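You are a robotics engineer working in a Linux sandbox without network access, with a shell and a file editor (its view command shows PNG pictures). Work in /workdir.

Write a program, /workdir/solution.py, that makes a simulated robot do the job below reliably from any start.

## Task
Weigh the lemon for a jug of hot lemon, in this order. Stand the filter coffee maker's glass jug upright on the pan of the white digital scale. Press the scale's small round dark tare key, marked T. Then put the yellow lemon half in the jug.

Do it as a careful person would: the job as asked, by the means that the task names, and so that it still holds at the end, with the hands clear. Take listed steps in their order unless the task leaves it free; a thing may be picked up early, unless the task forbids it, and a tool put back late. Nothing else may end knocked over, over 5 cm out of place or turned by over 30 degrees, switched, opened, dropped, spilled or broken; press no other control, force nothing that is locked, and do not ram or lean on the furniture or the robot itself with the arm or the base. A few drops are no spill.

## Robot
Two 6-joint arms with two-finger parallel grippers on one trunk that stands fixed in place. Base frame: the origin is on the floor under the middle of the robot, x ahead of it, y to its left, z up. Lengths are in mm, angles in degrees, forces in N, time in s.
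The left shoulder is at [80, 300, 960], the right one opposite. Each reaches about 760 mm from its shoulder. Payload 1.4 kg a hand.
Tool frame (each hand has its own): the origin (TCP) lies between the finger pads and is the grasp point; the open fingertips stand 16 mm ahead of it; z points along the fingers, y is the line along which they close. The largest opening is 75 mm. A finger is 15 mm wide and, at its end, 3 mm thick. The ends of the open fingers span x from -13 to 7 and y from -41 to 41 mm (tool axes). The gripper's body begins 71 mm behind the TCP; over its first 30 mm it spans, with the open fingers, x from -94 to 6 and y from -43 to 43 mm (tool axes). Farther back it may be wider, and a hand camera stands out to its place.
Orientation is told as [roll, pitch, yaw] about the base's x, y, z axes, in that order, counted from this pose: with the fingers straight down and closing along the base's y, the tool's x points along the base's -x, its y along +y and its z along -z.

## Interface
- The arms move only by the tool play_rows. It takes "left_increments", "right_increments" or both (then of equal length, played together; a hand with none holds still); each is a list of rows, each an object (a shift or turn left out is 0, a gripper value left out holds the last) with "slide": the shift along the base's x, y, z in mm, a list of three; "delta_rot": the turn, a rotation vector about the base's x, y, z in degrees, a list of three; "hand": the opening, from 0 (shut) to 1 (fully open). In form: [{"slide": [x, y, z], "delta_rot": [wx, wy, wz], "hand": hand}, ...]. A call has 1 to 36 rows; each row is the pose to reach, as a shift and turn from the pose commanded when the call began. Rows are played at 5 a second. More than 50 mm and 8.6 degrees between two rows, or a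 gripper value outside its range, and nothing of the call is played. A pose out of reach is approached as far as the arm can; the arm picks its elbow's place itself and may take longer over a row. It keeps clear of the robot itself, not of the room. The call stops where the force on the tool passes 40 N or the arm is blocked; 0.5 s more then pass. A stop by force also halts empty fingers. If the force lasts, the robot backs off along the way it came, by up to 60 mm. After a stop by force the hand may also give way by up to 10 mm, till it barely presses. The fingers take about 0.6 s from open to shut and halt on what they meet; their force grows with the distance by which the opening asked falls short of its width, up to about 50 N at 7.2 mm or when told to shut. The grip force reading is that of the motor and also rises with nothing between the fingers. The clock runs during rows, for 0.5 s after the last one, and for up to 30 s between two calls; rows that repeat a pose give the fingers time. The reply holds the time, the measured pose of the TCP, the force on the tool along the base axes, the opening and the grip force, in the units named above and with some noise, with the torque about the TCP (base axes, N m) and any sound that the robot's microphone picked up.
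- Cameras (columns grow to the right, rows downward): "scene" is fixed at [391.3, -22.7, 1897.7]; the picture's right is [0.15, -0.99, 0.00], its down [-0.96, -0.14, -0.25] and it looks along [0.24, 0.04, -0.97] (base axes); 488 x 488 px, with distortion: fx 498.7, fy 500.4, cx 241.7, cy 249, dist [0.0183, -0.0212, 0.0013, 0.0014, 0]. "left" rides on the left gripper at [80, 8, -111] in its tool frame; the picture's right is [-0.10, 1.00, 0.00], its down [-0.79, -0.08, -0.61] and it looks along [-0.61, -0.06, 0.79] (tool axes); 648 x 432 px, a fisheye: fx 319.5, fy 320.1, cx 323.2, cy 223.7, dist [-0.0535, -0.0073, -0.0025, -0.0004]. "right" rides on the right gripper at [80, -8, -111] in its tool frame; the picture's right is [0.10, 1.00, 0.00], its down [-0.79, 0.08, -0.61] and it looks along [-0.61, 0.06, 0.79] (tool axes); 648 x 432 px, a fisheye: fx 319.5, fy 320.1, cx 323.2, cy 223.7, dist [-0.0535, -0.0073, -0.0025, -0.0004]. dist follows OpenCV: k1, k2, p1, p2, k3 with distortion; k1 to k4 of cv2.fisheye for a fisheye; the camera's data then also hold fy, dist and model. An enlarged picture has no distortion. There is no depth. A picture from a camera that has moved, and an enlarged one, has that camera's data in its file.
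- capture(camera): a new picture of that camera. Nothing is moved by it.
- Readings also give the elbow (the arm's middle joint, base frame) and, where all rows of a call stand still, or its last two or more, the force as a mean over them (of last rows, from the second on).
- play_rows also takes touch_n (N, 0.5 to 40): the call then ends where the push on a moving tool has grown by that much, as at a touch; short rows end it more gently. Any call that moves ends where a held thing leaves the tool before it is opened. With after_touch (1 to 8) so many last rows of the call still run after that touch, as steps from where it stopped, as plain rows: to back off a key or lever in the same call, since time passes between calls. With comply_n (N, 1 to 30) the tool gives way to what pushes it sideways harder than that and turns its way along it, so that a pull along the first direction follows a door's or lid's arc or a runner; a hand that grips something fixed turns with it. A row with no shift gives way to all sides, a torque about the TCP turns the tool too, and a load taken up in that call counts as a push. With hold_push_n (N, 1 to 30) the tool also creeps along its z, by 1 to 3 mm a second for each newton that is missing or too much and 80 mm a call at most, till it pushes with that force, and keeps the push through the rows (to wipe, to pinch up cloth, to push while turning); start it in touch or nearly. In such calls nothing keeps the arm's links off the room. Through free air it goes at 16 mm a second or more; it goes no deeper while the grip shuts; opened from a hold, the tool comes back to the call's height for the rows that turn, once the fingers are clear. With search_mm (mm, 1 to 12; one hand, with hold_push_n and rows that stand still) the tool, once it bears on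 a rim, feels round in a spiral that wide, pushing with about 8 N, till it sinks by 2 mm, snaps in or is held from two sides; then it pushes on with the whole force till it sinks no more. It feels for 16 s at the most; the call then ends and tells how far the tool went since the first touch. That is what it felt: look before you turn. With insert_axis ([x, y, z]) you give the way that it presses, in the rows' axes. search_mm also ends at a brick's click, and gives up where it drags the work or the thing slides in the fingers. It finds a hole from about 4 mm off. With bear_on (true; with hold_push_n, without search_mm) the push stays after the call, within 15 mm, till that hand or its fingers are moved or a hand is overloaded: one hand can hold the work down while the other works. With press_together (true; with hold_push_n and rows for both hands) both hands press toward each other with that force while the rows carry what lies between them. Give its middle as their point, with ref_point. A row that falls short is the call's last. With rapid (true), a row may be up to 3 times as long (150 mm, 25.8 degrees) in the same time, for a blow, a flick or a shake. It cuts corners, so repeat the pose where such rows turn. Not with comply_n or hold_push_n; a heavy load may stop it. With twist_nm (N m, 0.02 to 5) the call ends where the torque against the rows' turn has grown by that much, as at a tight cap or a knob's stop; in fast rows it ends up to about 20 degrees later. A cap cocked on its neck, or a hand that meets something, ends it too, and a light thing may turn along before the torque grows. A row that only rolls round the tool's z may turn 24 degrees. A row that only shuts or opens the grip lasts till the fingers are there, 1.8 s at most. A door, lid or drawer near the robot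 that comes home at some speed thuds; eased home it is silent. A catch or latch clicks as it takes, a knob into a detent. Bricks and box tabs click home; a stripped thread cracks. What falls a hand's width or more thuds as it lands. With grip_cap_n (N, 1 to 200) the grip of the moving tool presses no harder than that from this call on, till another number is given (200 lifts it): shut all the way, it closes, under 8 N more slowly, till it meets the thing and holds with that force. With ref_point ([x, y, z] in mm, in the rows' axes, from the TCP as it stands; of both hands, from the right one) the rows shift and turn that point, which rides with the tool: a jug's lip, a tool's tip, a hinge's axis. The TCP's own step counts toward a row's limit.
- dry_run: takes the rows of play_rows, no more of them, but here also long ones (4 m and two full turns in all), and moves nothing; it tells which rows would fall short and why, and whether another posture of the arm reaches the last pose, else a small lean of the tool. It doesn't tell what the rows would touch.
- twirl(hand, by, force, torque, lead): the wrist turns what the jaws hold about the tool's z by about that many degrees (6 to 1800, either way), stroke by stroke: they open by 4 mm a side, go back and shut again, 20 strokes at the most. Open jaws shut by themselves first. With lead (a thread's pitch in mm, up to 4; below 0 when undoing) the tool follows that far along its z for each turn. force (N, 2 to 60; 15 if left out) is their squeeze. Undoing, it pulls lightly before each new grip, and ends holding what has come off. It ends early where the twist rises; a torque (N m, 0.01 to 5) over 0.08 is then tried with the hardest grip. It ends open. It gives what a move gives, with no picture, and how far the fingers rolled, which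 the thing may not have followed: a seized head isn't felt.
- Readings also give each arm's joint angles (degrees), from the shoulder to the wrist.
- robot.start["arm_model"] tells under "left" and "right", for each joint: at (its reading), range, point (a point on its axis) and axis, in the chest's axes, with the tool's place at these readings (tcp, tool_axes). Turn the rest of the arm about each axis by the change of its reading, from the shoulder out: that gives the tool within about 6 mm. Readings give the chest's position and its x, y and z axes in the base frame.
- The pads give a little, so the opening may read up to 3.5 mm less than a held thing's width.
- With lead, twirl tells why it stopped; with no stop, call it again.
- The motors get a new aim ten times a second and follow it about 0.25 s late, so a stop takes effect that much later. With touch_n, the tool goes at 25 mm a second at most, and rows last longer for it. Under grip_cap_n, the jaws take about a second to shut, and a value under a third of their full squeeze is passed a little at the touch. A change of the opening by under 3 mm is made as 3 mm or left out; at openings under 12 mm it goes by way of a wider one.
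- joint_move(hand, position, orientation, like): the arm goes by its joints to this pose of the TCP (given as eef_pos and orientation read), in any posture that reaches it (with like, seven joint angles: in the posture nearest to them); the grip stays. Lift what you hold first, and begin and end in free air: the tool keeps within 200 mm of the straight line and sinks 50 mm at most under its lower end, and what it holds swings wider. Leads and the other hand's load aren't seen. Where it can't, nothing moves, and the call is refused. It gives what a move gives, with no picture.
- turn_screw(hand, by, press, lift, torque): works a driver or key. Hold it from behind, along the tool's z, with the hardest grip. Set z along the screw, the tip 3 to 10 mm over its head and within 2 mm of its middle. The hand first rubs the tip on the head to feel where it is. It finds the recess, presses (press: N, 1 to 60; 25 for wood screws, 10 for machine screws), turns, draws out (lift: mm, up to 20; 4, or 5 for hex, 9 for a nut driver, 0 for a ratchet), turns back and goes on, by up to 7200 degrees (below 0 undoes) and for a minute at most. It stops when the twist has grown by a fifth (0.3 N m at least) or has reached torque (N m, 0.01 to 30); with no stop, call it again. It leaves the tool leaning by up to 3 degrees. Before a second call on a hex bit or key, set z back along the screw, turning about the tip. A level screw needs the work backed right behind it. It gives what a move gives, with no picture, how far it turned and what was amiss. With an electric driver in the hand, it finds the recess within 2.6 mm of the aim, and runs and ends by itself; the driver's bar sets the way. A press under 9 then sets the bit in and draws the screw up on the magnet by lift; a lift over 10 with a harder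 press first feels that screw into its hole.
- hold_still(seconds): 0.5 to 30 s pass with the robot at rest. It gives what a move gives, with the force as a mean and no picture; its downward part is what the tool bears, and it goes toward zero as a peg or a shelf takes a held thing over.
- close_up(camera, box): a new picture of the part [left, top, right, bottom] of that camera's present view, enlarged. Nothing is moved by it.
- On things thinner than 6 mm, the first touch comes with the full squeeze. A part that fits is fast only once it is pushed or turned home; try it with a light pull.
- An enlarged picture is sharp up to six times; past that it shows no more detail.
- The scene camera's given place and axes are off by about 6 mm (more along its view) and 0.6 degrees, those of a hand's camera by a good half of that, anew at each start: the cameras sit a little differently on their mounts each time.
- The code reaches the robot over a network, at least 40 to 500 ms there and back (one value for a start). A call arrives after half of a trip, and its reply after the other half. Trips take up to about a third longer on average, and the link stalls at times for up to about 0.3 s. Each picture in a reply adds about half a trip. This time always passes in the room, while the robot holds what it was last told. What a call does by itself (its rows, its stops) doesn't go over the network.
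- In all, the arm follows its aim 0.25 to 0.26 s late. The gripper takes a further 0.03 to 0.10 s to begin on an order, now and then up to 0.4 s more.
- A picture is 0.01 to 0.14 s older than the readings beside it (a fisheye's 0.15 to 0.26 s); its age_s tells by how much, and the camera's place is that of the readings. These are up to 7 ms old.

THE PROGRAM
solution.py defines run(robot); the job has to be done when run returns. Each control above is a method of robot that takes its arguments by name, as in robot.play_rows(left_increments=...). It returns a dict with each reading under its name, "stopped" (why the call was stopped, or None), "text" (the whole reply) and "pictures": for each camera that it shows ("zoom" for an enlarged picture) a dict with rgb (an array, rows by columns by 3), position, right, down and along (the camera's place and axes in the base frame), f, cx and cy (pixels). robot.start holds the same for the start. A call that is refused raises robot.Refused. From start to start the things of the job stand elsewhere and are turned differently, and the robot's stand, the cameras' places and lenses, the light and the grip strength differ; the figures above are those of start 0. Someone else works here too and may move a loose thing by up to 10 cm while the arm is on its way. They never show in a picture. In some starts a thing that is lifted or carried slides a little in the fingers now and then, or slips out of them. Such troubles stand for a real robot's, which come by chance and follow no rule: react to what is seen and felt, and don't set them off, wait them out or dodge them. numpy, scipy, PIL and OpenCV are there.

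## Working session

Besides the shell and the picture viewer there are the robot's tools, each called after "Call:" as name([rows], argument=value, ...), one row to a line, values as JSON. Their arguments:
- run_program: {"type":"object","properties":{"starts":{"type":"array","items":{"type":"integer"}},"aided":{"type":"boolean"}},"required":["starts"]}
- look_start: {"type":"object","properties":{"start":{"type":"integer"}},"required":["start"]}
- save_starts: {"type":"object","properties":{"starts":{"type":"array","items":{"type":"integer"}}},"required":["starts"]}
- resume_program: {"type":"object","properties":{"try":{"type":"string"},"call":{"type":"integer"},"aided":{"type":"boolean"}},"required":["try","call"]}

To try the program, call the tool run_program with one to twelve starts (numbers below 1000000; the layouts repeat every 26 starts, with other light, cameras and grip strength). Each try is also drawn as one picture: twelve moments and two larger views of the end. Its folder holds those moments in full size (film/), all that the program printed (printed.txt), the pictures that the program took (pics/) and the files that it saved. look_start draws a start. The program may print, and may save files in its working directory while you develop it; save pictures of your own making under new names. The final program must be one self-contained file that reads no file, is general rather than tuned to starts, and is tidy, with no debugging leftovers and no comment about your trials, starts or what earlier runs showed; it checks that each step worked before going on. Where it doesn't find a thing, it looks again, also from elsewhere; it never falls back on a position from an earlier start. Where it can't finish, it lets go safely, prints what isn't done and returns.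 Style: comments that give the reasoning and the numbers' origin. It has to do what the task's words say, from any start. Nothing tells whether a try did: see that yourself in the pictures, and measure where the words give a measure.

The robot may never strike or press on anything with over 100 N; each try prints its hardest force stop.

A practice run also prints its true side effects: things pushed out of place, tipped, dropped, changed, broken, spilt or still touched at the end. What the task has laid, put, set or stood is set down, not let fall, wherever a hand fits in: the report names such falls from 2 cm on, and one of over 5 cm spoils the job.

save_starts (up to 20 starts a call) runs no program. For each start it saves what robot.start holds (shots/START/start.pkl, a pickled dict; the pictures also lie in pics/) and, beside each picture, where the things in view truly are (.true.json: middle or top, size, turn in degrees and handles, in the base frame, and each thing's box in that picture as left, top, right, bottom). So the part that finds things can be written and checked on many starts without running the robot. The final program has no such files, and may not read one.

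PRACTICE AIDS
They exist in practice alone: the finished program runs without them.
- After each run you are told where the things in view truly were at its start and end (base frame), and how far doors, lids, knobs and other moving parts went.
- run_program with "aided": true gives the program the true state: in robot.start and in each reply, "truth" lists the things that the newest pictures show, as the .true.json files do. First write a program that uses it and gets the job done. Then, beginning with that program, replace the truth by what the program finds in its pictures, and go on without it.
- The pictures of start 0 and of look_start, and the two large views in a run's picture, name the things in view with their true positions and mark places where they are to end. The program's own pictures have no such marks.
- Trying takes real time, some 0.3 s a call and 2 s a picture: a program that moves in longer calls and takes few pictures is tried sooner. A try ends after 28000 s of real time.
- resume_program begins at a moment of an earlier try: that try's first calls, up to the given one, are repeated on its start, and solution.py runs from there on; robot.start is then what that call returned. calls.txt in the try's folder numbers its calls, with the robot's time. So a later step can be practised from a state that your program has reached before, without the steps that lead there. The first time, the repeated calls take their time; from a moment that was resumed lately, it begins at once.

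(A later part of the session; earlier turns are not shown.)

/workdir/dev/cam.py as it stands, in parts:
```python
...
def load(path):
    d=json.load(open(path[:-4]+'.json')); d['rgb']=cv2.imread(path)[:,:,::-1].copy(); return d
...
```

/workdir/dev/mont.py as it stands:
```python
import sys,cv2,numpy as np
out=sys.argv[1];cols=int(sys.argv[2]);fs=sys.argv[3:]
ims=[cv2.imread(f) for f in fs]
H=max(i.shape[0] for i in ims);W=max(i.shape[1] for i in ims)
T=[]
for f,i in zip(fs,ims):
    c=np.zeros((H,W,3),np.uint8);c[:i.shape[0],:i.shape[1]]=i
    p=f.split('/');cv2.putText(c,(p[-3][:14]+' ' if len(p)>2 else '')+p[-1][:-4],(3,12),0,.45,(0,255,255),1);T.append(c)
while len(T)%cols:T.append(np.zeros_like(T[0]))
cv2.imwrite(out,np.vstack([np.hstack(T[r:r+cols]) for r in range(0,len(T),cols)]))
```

View /workdir/dev/a.png

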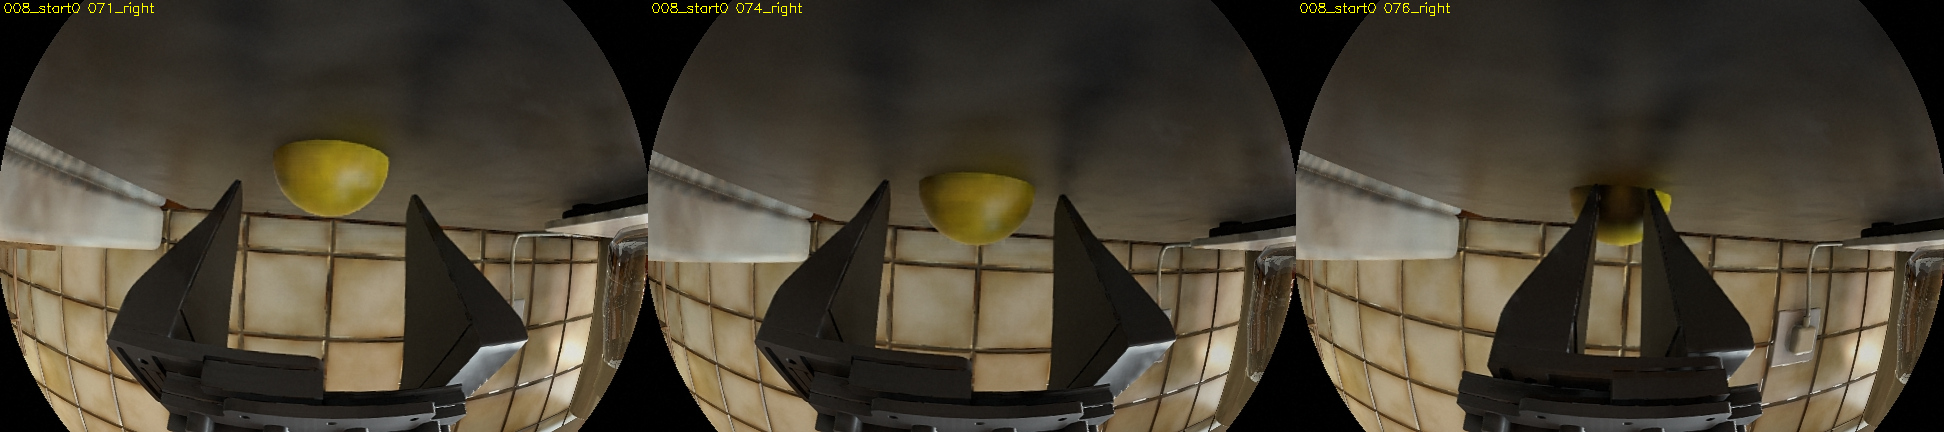

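```bash
cd /workdir; mkdir -p src; cat > src/a_base.py <<'E'
import cv2
import numpy as np
from scipy.spatial.transform import Rotation

UP = np.array([0.0, 0.0, 1.0])
FINGERS_DOWN = np.diag([-1.0, 1.0, -1.0])  # tool axes at orientation [0, 0, 0]


class Unfinished(Exception):
    """A step could not be done; the message says which and why."""


# ---------------------------------------------------------------- geometry

def turn(vector):
    """Rotation matrix of a rotation vector in degrees."""
    return cv2.Rodrigues(np.radians(np.asarray(vector, float)))[0]


def turn_vector(matrix):
    return Rotation.from_matrix(matrix).as_rotvec(degrees=True)


def unit(v):
    return v / (np.linalg.norm(v, axis=-1, keepdims=True) + 1e-12)


def level(heading):
    """Horizontal unit vector(s) of a heading in degrees."""
    a = np.radians(heading)
    return np.stack([np.cos(a), np.sin(a), 0 * a], -1)


def heading_of(v):
    return float(np.degrees(np.arctan2(v[1], v[0])))


def wrap(angle):
    return (angle + 180) % 360 - 180


def apart(a, b):
    """Horizontal distance of two points."""
    return float(np.hypot(a[0] - b[0], a[1] - b[1]))


def tool_axes(heading, lean):
    """Fingers leaning from straight down toward a heading, jaws level."""
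    return turn(heading * UP) @ turn([0, -lean, 0]) @ FINGERS_DOWN


class Pose:
    """Place and axes (columns) of a thing or a tool in the base frame."""

    def __init__(self, place, axes):
        self.place, self.axes = np.array(place, float), np.array(axes, float)

    @classmethod
    def upright(cls, place, heading):
        return cls(place, turn(heading * UP))

    def to_base(self, points):
        return self.place + np.asarray(points, float) @ self.axes.T

    def to_own(self, points):
        return (np.asarray(points, float) - self.place) @ self.axes

    def shifted(self, shift):
        return Pose(self.place + shift, self.axes)

    def carrying(self, inner):
        """Base pose of something whose pose is given in this frame."""
        return Pose(self.to_base(inner.place), self.axes @ inner.axes)

    def inverse(self):
        return Pose(-self.place @ self.axes, self.axes.T)

    @property
    def heading(self):
        return heading_of(self.axes[:, 0])

    @property
    def tilt(self):
        return float(np.degrees(np.arccos(np.clip(self.axes[2, 2], -1, 1))))

E
cat > src/d_arm.py <<'E'

# ---------------------------------------------------------------- the arms

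class Interrupted(Exception):
    """The robot ended a move early: a force stop, or a held thing left the hand."""


class Arm:
    """One arm, driven so that it comes to rest where it is asked to.

    The joints are springs with dry friction, so each one trails its command by
    a fixed angle and gives under a load. Both are added to the command.
    """

    JOINTS = [0, 1, 3, 4, 5, 6]  # the third of the seven readings is a dummy
    # Measured as command minus reading after free moves, shoulder to wrist.
    TRAIL = np.array([0.2, 0.65, 0.47, 0.43, 0.32, 0.28])  # degrees
    STIFFNESS = np.array([80.0, 80.0, 80.0, 10.0, 10.0, 10.0])  # N m / rad
    ELBOW_STRAIGHT = 18.0  # the arm is stretched at 14; nearer, it loses a direction

    def __init__(self, robot, side):
        self.robot, self.side, self.reading = robot, side, robot.start
        model = robot.start["arm_model"][side]
        chest = Pose(robot.start["chest position"], np.transpose(robot.start["chest axes"]))
        pick = lambda key: np.array(model[key], float)[self.JOINTS]
        self.zero, self.limits = pick("at"), pick("range")
        self.limits[2, 0] = self.ELBOW_STRAIGHT - 3
        self.pivots, self.spindles = chest.to_base(pick("point")), unit(pick("axis") @ chest.axes.T)
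        tool = Rotation.from_matrix(np.transpose(model["tool_axes"])).as_matrix()
        self.zero_pose = chest.carrying(Pose(model["tcp"], tool))
        self.command = None  # pose last commanded; None while it isn't known
        self.trail = np.zeros(6)  # friction share of that command
        self.skew = np.eye(3)  # true tool axes in the read ones, from pictures
        self.mount = np.zeros(3)  # true less given camera place, in the tool frame
        self.load = None  # (force on the tool, where it acts in the tool frame)

    # -- kinematics

    def forward(self, joints):
        """Tool pose, and its Jacobian in mm and degrees per degree."""
        axes, shift, pivots, spindles = np.eye(3), np.zeros(3), [], []
        for pivot, spindle, angle in zip(self.pivots, self.spindles, joints - self.zero):
            pivots.append(axes @ pivot + shift)
            spindles.append(axes @ spindle)
            axes = axes @ turn(spindle * angle)
            shift = pivots[-1] - axes @ pivot
        pose = Pose(shift, axes).carrying(self.zero_pose)
        sweep = np.radians(np.cross(spindles, pose.place - pivots))
        return pose, np.hstack([sweep, spindles]).T

    def solve(self, pose, joints):
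        """Joint angles nearest to a read-frame pose, and by how many mm they miss it."""
        weight = np.array([1, 1, 1, 3, 3, 3.0])  # a degree counts as 3 mm
        for _ in range(40):
            now, jacobian = self.forward(joints)
            miss = weight * np.r_[pose.place - now.place, turn_vector(pose.axes @ now.axes.T)]
            if np.linalg.norm(miss) < 0.02:
                break
            jacobian = weight[:, None] * jacobian
            step = np.linalg.solve(jacobian.T @ jacobian + 0.01 * np.eye(6), jacobian.T @ miss)
            joints = np.clip(joints + step / max(1, np.abs(step).max() / 15), *self.limits.T)
        return joints, np.linalg.norm(miss)

    def as_read(self, pose):
        return Pose(pose.place, pose.axes @ self.skew.T)

    def reaches(self, pose, spare=0.0):
        """Whether the pose can be taken, and also one that lies `spare` mm farther out."""
        outward = spare * level(self.bearing(pose.place))
        joints, miss = self.solve(self.as_read(pose.shifted(outward)), self.zero)
        room = np.minimum(joints - self.limits[:, 0], self.limits[:, 1] - joints)
        return miss < 0.5 and room.min() > 3

    def bearing(self, place):
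        """Heading from the shoulder to a place: the one that reaches farthest."""
        return heading_of(place - self.pivots[0])

    # -- readings

    def read(self, name):
        return np.array(self.reading[f"{self.side}_{name}"], float)

    @property
    def read_pose(self):
        axes = Rotation.from_euler("xyz", self.read("orientation"), degrees=True).as_matrix()
        return Pose(self.read("eef_pos"), axes @ FINGERS_DOWN)

    @property
    def pose(self):
        read = self.read_pose
        return Pose(read.place, read.axes @ self.skew)

    @property
    def joints(self):
        return self.solve(self.read_pose, self.read("joint angles")[self.JOINTS])[0]

    @property
    def opening(self):
        return float(self.read("grip_width"))

    # -- motion

    def go_by_joints(self, pose):
        """The one call with an absolute aim; rows count from that aim afterwards."""
        pose = self.as_read(pose)
        angles = Rotation.from_matrix(pose.axes @ FINGERS_DOWN).as_euler("xyz", degrees=True)
        self.reading = self.robot.joint_move(
            hand=self.side, position=pose.place.tolist(), orientation=angles.tolist())
        self.command, self.trail = pose, np.zeros(6)

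    def play(self, commands, opening=None, **options):
        """Command these read-frame poses, one row each."""
        for first in range(0, len(commands), 36):
            rows = []
            for pose in commands[first:first + 36]:
                rows.append({"slide": (pose.place - self.command.place).tolist(),
                             "delta_rot": turn_vector(pose.axes @ self.command.axes.T).tolist()})
                if opening is not None:
                    rows[-1]["hand"] = opening / FULL_OPENING
            self.reading = self.robot.play_rows(**{f"{self.side}_increments": rows}, **options)
            self.command = pose
            if self.reading["stopped"] or "out of reach" in self.reading["text"]:
                self.command = None
                raise Interrupted(self.reading["stopped"] or "a pose was out of reach")

    def take_command(self):
        """After an early end the command isn't known: set it to where the arm is."""
        if self.command is None:
            self.go_by_joints(self.pose)

    def commanded(self, joints, push=None):
        """The command under which the arm rests at these joint angles."""
        pose, jacobian = self.forward(joints)
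        wrench = np.zeros(6)
        for force, where in filter(None, [self.load, push]):
            wrench += np.r_[force, np.cross(pose.axes @ where, force) / 1000]
        torque = np.degrees(jacobian[:3]).T @ wrench[:3] / 1000 + jacobian[3:].T @ wrench[3:]
        give = np.degrees(torque / self.STIFFNESS)
        return self.forward(np.clip(joints + self.trail - give, *self.limits.T))[0]

    def move(self, *poses, speed=120.0, opening=None):
        """Go through the poses on straight lines, at so many mm a second."""
        self.take_command()
        start, joints, commands = self.read_pose, self.joints, []
        anchor = joints.copy()  # where each joint last changed its trail
        for goal in map(self.as_read, poses):
            shift, swing = goal.place - start.place, turn_vector(goal.axes @ start.axes.T)
            # Five rows a second; 5 degrees a row leaves room for the trail under 8.6.
            count = int(max(np.linalg.norm(shift) / (speed / 5), np.linalg.norm(swing) / 5)) + 1
            for part in np.arange(1, count + 1) / count:
                joints, miss = self.solve(
                    Pose(start.place + part * shift, turn(part * swing) @ start.axes), joints)
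                moved = np.abs(joints - anchor) > 0.08
                self.trail[moved] = (np.sign(joints - anchor) * self.TRAIL)[moved]
                anchor[moved] = joints[moved]
                commands.append(self.commanded(joints))
            start = goal
        self.play(commands + commands[-1:], opening)

    def settle(self, pose, within=2.0):
        """Take out what the model of friction and load has left over."""
        for _ in range(3):
            if np.linalg.norm(pose.place - self.pose.place) < within:
                break
            joints = self.joints
            lack = self.solve(self.as_read(pose), joints)[0] - joints
            trail = np.where(np.abs(lack) > 0.08, np.sign(lack) * self.TRAIL, self.trail)
            aim = self.solve(self.command, joints)[0] + lack + trail - self.trail
            self.trail = trail
            self.play([self.forward(np.clip(aim, *self.limits.T))[0]] * 2)

    def push_down(self, force, where):
        """Bear straight down with a point of the tool, from the present pose."""
        joints = self.joints
        self.trail = self.TRAIL * np.sign(
            self.solve(self.read_pose.shifted(-2 * UP), joints)[0] - joints)
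        steps = np.arange(2.0, force + 1.9, 2.0).clip(max=force)
        commands = [self.commanded(joints, (f * UP, where)) for f in steps]
        self.play(commands + commands[-1:])

    def grip(self, opening, force=None):
        self.take_command()
        options = {} if force is None else {"grip_cap_n": force}
        self.play([self.command] * 3, opening, **options)

E
cat > dev/dbg.py <<'E'

FULL_OPENING = 75.0
import pickle
np.set_printoptions(precision=1,suppress=True,linewidth=200)
def show(a,tag,goal=None):
    r=a.reading; h=a.side
    print(tag,r['clock'],'p',a.pose.place,'err',None if goal is None else a.pose.place-goal.place,'o',r[h+'_orientation'],'F',r[h+'_wrist_force'],'g',r[h+'_grip_width'],r[h+'_grip_force'],'lag',None if a.command is None else np.round(a.solve(a.command,a.joints)[0]-a.joints,2).tolist(),r['stopped'] or '')
def go(a,g,settle=False,**k):
    a.move(g,**k); show(a,'go',g)
    if settle: a.settle(g); show(a,' settle',g)
E
cat src/a_base.py src/d_arm.py dev/dbg.py > solution.py; cat >> solution.py <<'E'
def run(robot):
    S=dict(robot.start)
    if 'arm_model' not in S: print('no model')
    a=Arm(robot,'right'); a.take_command(); show(a,'sync')
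    lem=np.array([717,-300,790.]); R=tool_axes(0,45); tip=R@np.array([5,0,14.])
    P=lambda p,R=R: Pose(p,R)
    go(a,P(lem-tip+25*UP+[2,0,0]),True,speed=50); robot.capture(camera='right')
    go(a,P(lem-tip+0*UP+[2,0,0]),speed=30); robot.capture(camera='right')
    a.push_down(2,[5,0,14]); show(a,'push'); robot.capture(camera='right')
    a.grip(0,12); show(a,'grip'); robot.capture(camera='right')
    go(a,P(lem-tip+50*UP-[10,0,0]),speed=50); robot.capture(camera='right')
    go(a,P([590,-150,990],tool_axes(30,50))); robot.capture(camera='right')
    m=np.array([675.6,-38.7,936]); R=tool_axes(23,53); tip=R@np.array([5,0,14.])
    go(a,P(m-tip+30*UP,R),True); robot.capture(camera='right')
    go(a,P(m-tip-10*UP,R),speed=30); robot.capture(camera='right')
    a.grip(60); show(a,'open'); print(a.reading['text'][-300:]); robot.capture(camera='right')
    go(a,P(m-tip+60*UP-30*level(23),R),speed=50)
    go(a,P([400,-300,980],tool_axes(0,40))); robot.close_up(camera='scene',box=[200,170,350,320])
E
```

```text
(no output)
```

Call:
resume_program(try="006_start0", call=52, aided=true)

```text
start 0: the program ran to its end; ended at 107 s after 27 calls; force stops 0; side effects: none; picture: runs/009_start0/film.png
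truly, at the start (base frame, mm): coffee jug middle [740.0, 251.0, 892.0], turned -168.0 degrees; kitchen scale pan top [678.0, -48.0, 808.0], turned -90.0 degrees; kitchen scale tare button middle [574.0, -103.0, 809.0], slid to -0.0 (shut 0.0, open 2.0); lemon half middle [717.0, -300.0, 803.0], turned 47.0 degrees; corner cupboard second drawer middle [643.0, -250.0, 678.0], slid to 0.0 (shut 0.0, open 266.0); coffee maker switch middle [714.0, 336.0, 814.0], turned to 0.0 degrees (shut 0.0, open 50.0); corner cupboard first drawer middle [643.0, 150.0, 678.0], slid to 0.0 (shut 0.0, open 266.0); kitchen scale middle [660.0, -48.0, 799.0], turned -90.0 degrees; coffee filter cone middle [764.0, 256.0, 1023.0], turned -148.0 degrees; filter coffee maker middle [789.0, 216.0, 944.0], turned -148.0 degrees
truly, at the end (base frame, mm): coffee jug middle [655.0, -24.0, 872.0], turned 143.0 degrees; kitchen scale pan top [678.0, -48.0, 808.0], turned -90.0 degrees; kitchen scale tare button middle [574.0, -103.0, 809.0], slid to -0.0 (shut 0.0, open 2.0); lemon half middle [671.0, -41.0, 825.0], turned 70.0 degrees; coffee maker switch middle [714.0, 336.0, 814.0], turned to 0.0 degrees (shut 0.0, open 50.0); coffee filter cone middle [764.0, 256.0, 1023.0], turned -148.0 degrees; corner cupboard first drawer middle [643.0, 150.0, 678.0], slid to 0.0 (shut 0.0, open 266.0); filter coffee maker middle [789.0, 216.0, 944.0], turned -148.0 degrees; corner cupboard second drawer middle [643.0, -250.0, 678.0], slid to 0.0 (shut 0.0, open 266.0); kitchen scale middle [660.0, -48.0, 799.0], turned -90.0 degrees
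truly, parts that move: kitchen scale tare button slides from 0 (shut) to 2 (open) mm: -0 at the start, -0 to -0 on the way, -0 at the end; corner cupboard second drawer slides from 0 (shut) to 266 (open) mm: 0 at the start, 0 to 0 on the way, 0 at the end; coffee maker switch turns from 0 (shut) to 50 (open) degrees: 0 at the start, 0 to 0 on the way, 0 at the end; corner cupboard first drawer slides from 0 (shut) to 266 (open) mm: 0 at the start, 0 to 0 on the way, 0 at the end
sync 68.7 p [ 709.1 -298.4  842. ] err None o [0.2, -45.1, -0.2] F [-0.4, 0.8, -0.1] g 74.6 0.1 lag [-0.07, 0.05, -0.05, -0.0, 0.05, -0.05] 
go 70.1 p [ 713.1 -299.7  831.2] err [0.5 0.3 2.8] o [-0.1, -45.2, 0.2] F [-2.4, -0.4, 1.4] g 74.6 0.0 lag [-0.23, 0.87, -0.39, -0.53, 0.02, -0.16] 
 settle 72.6 p [ 711.9 -301.7  827.7] err [-0.7 -1.7 -0.7] o [-0.3, -44.8, -0.1] F [-10.4, 1.0, 2.7] g 74.6 0.1 lag [-0.09, 1.03, -0.55, 0.62, 0.22, -0.28] 
go 75.1 p [ 711.9 -301.3  804.5] err [-0.7 -1.3  1.1] o [-0.3, -44.9, 0.2] F [0.0, -0.1, 2.3] g 74.6 0.1 lag [-0.13, 0.91, 0.26, -0.58, -0.43, -0.09] 
push 76.8 p [ 710.9 -301.4  802. ] err None o [-0.5, -44.6, 0.5] F [2.4, 1.0, 4.2] g 74.6 0.0 lag [-0.2, 1.4, 0.95, 1.17, -0.32, -0.07] 
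grip 80.3 p [ 711.5 -302.3  802.3] err None o [-0.4, -44.8, 0.5] F [3.1, 0.0, 3.4] g 49.0 8.8 lag [-0.08, 1.42, 0.86, 1.44, -0.13, 0.02] 
go 82.9 p [ 695.5 -299.3  841.8] err [ -5.1   0.7 -11.6] o [-0.1, -43.2, 0.2] F [12.2, -0.1, -2.5] g 49.0 9.0 lag [0.13, -1.48, 0.38, -0.45, 0.31, 0.37] 
go 86.5 p [ 588.3 -151.6  984.8] err [-1.7 -1.6 -5.2] o [0.1, -49.2, 30.0] F [5.6, 2.4, 1.7] g 47.7 11.2 lag [0.31, -0.85, 0.09, 0.17, -0.3, -0.02] 
go 89.1 p [667.3 -42.2 982.3] err [-0.8 -0.3  3.9] o [0.2, -53.2, 22.8] F [1.1, -0.2, 1.2] g 47.4 9.7 lag [0.22, 1.09, -0.54, 0.26, 0.38, 0.17] 
 settle 92.8 p [667.1 -42.6 980. ] err [-1.  -0.7  1.6] o [-0.4, -52.9, 23.2] F [1.7, 0.3, -2.3] g 47.4 8.9 lag [0.15, -0.84, -1.52, 0.45, 0.06, -0.25] 
go 95.7 p [664.9 -41.5 930. ] err [-3.2  0.4 -8.4] o [0.2, -51.8, 22.8] F [6.8, 3.8, 0.4] g 47.4 9.3 lag [0.06, -0.98, -0.04, -0.79, -0.39, 0.07] 
open 98.6 p [666.3 -42.6 930.3] err None o [0.1, -51.9, 22.7] F [-0.2, 0.1, 0.5] g 60.5 0.0 lag [0.17, -1.22, 0.41, -0.9, -0.48, 0.08] 
0.5
right_grip_force: 0.0
right_joint angles: [23.0, 58.3, 0.0, 42.2, 27.6, 90.1, 0.2]
right_elbow: [285.0, -204.1, 1098.9]
right joints allow a turn about the tool's z of: [120.0, -120.0]
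chest position: [-0.0, -0.0, 960.1]
chest axes: [[1.0, 0.0, 0.0], [0.0, 1.0, 0.0], [0.0, 0.0, 1.0]]
heard: thud
go 102.0 p [ 640.2  -52.4 1004. ] err [-0.3  1.2 -4.4] o [0.0, -52.5, 23.0] F [1.2, -0.4, -2.1] g 60.5 0.0 lag [0.07, -1.17, -0.22, 0.2, -0.43, -0.36] 
go 106.0 p [ 400.2 -300.4  981.3] err [ 0.2 -0.4  1.3] o [0.0, -40.3, 0.1] F [2.0, 0.3, 1.2] g 60.5 0.0 lag [-0.08, -0.43, 0.45, 0.53, -0.18, -0.11]
```

```bash
cd /workdir
P=runs/009_start0/pics; python3 dev/mont.py dev/a.png 3 $(ls $P/*right.png | tail -6 | sed -n '1,5p') $(ls $P/*zoom.png | tail -1)
```

```text
(no output)
```

View /workdir/dev/a.png

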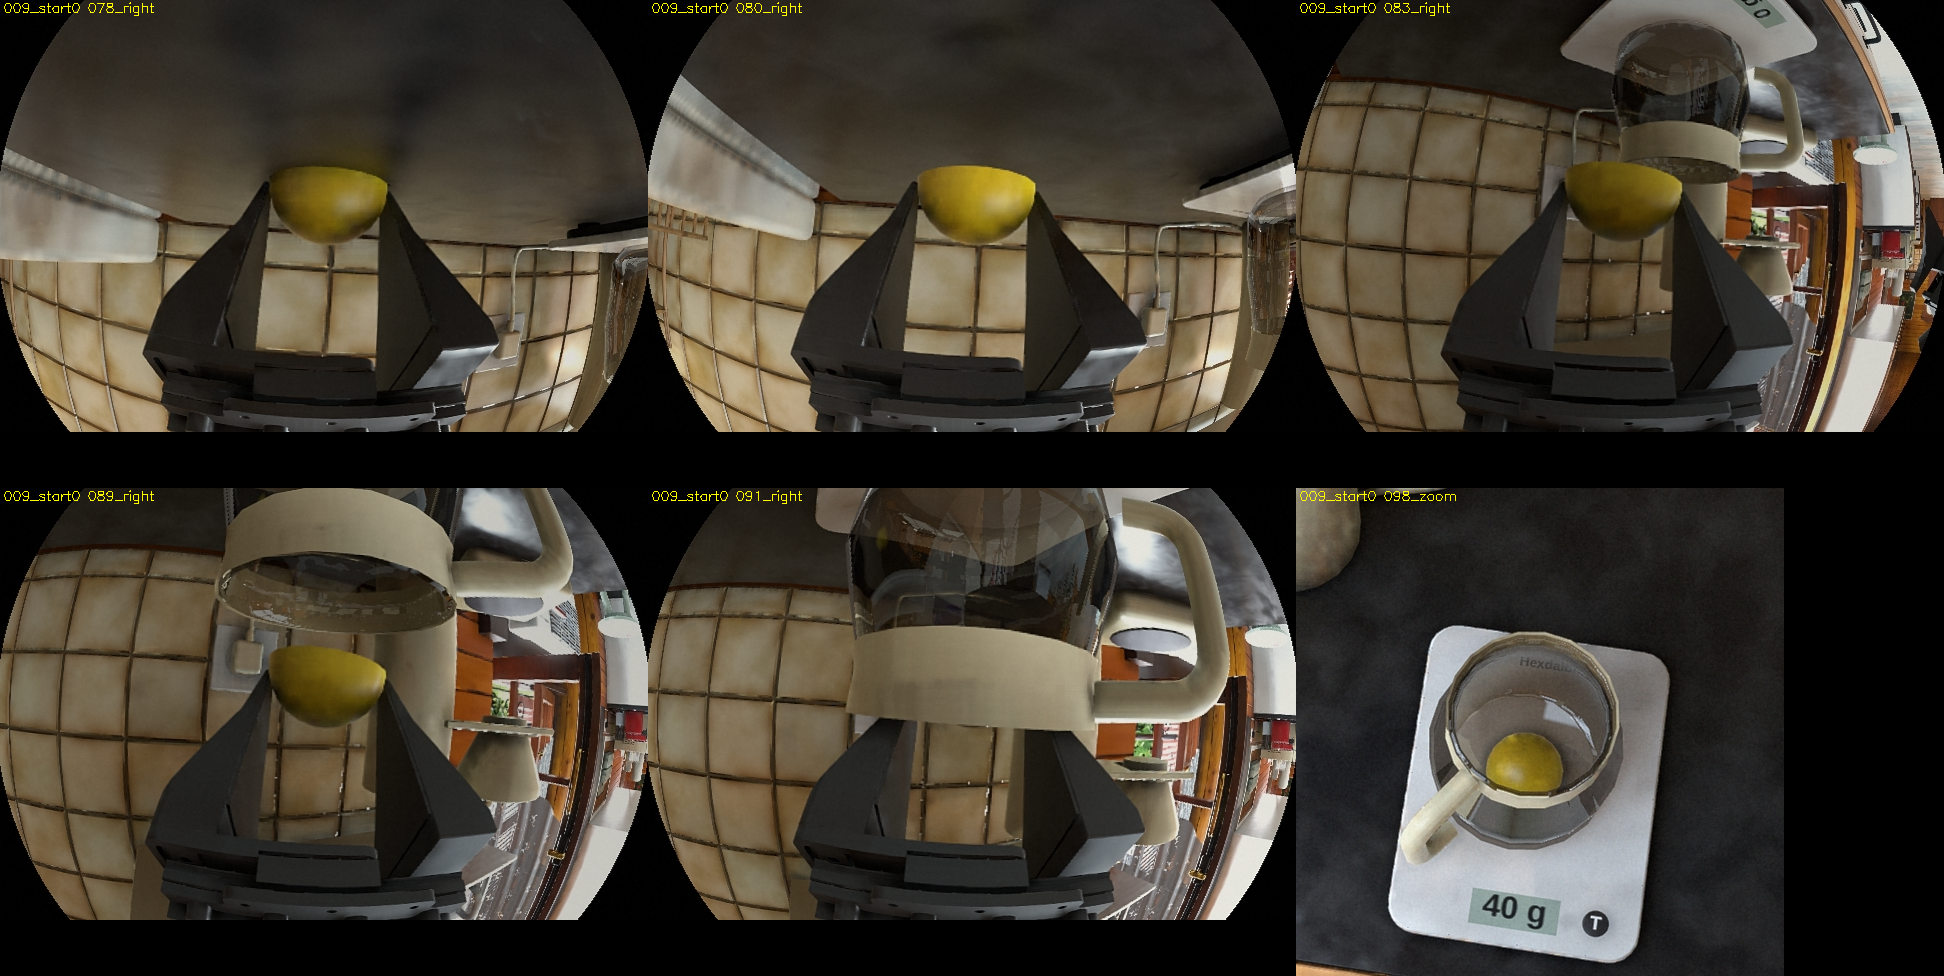

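```bash
cd /workdir; cat src/a_base.py src/d_arm.py dev/dbg.py > solution.py; cat >> solution.py <<'E'
def run(robot):
    T={t['name']:t for t in robot.start['truth']}; log=[]; mv=[]
    L,R=Arm(robot,'left'),Arm(robot,'right')
    def snap(a,tag,**k):
        r=robot.capture(camera=a.side if a else 'scene') if not k else robot.close_up(camera='scene',**k)
        log.append((tag,a and a.side,a and a.reading,list(r['pictures'].values())[0]))
    def mov(a,g,**k):
        j=a.joints; a.move(g,**k); mv.append((a.side,j,a.joints,a.solve(a.command,a.joints)[0],a.trail.copy()))
    L.go_by_joints(Pose([460,250,970],tool_axes(0,65))); R.go_by_joints(Pose([400,-300,970],tool_axes(0,45)))
    snap(L,'survey');snap(R,'park');snap(None,'scene')
    H=np.array(T['coffee jug']['handles'][0]); yaw=T['coffee jug']['yaw']+180; ax=H+103*level(yaw); ax[2]=828
    for d in (210,145):
        mov(L,Pose(ax-d*level(yaw)+100*UP,tool_axes(yaw,75))); snap(L,f'jug{d}')
    mov(L,Pose([460,250,970],tool_axes(0,65)))
    pan=np.array(T['kitchen scale pan']['top']); y=L.bearing(pan); g=Pose(pan-90*level(y)+115*UP,tool_axes(y,75))
    if L.reaches(g,10):
        mov(L,g); snap(L,'pan'); mov(L,g.shifted(-15*UP)); mov(L,g.shifted(5*UP)); mov(L,Pose([460,250,970],tool_axes(0,65)))
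    key=np.array(T['kitchen scale tare button']['handles'][0]); y=R.bearing(key)+10
    for h in (80,30):
        mov(R,Pose(key+(h+13)*UP-8*level(y),tool_axes(y,40))); snap(R,f'key{h}')
    lem=np.array(T['lemon half']['centre'])-13*UP; y=R.bearing(lem)
    mov(R,R.pose.shifted(60*UP))
    for h,b in ((80,50),(35,12),(55,10)):
        mov(R,Pose(lem+(h+13)*UP-b*level(y),tool_axes(y,45))); snap(R,f'lem{h}')
    pickle.dump((robot.start,log,mv),open('log.pkl','wb'))
E
```

```text
(no output)
```

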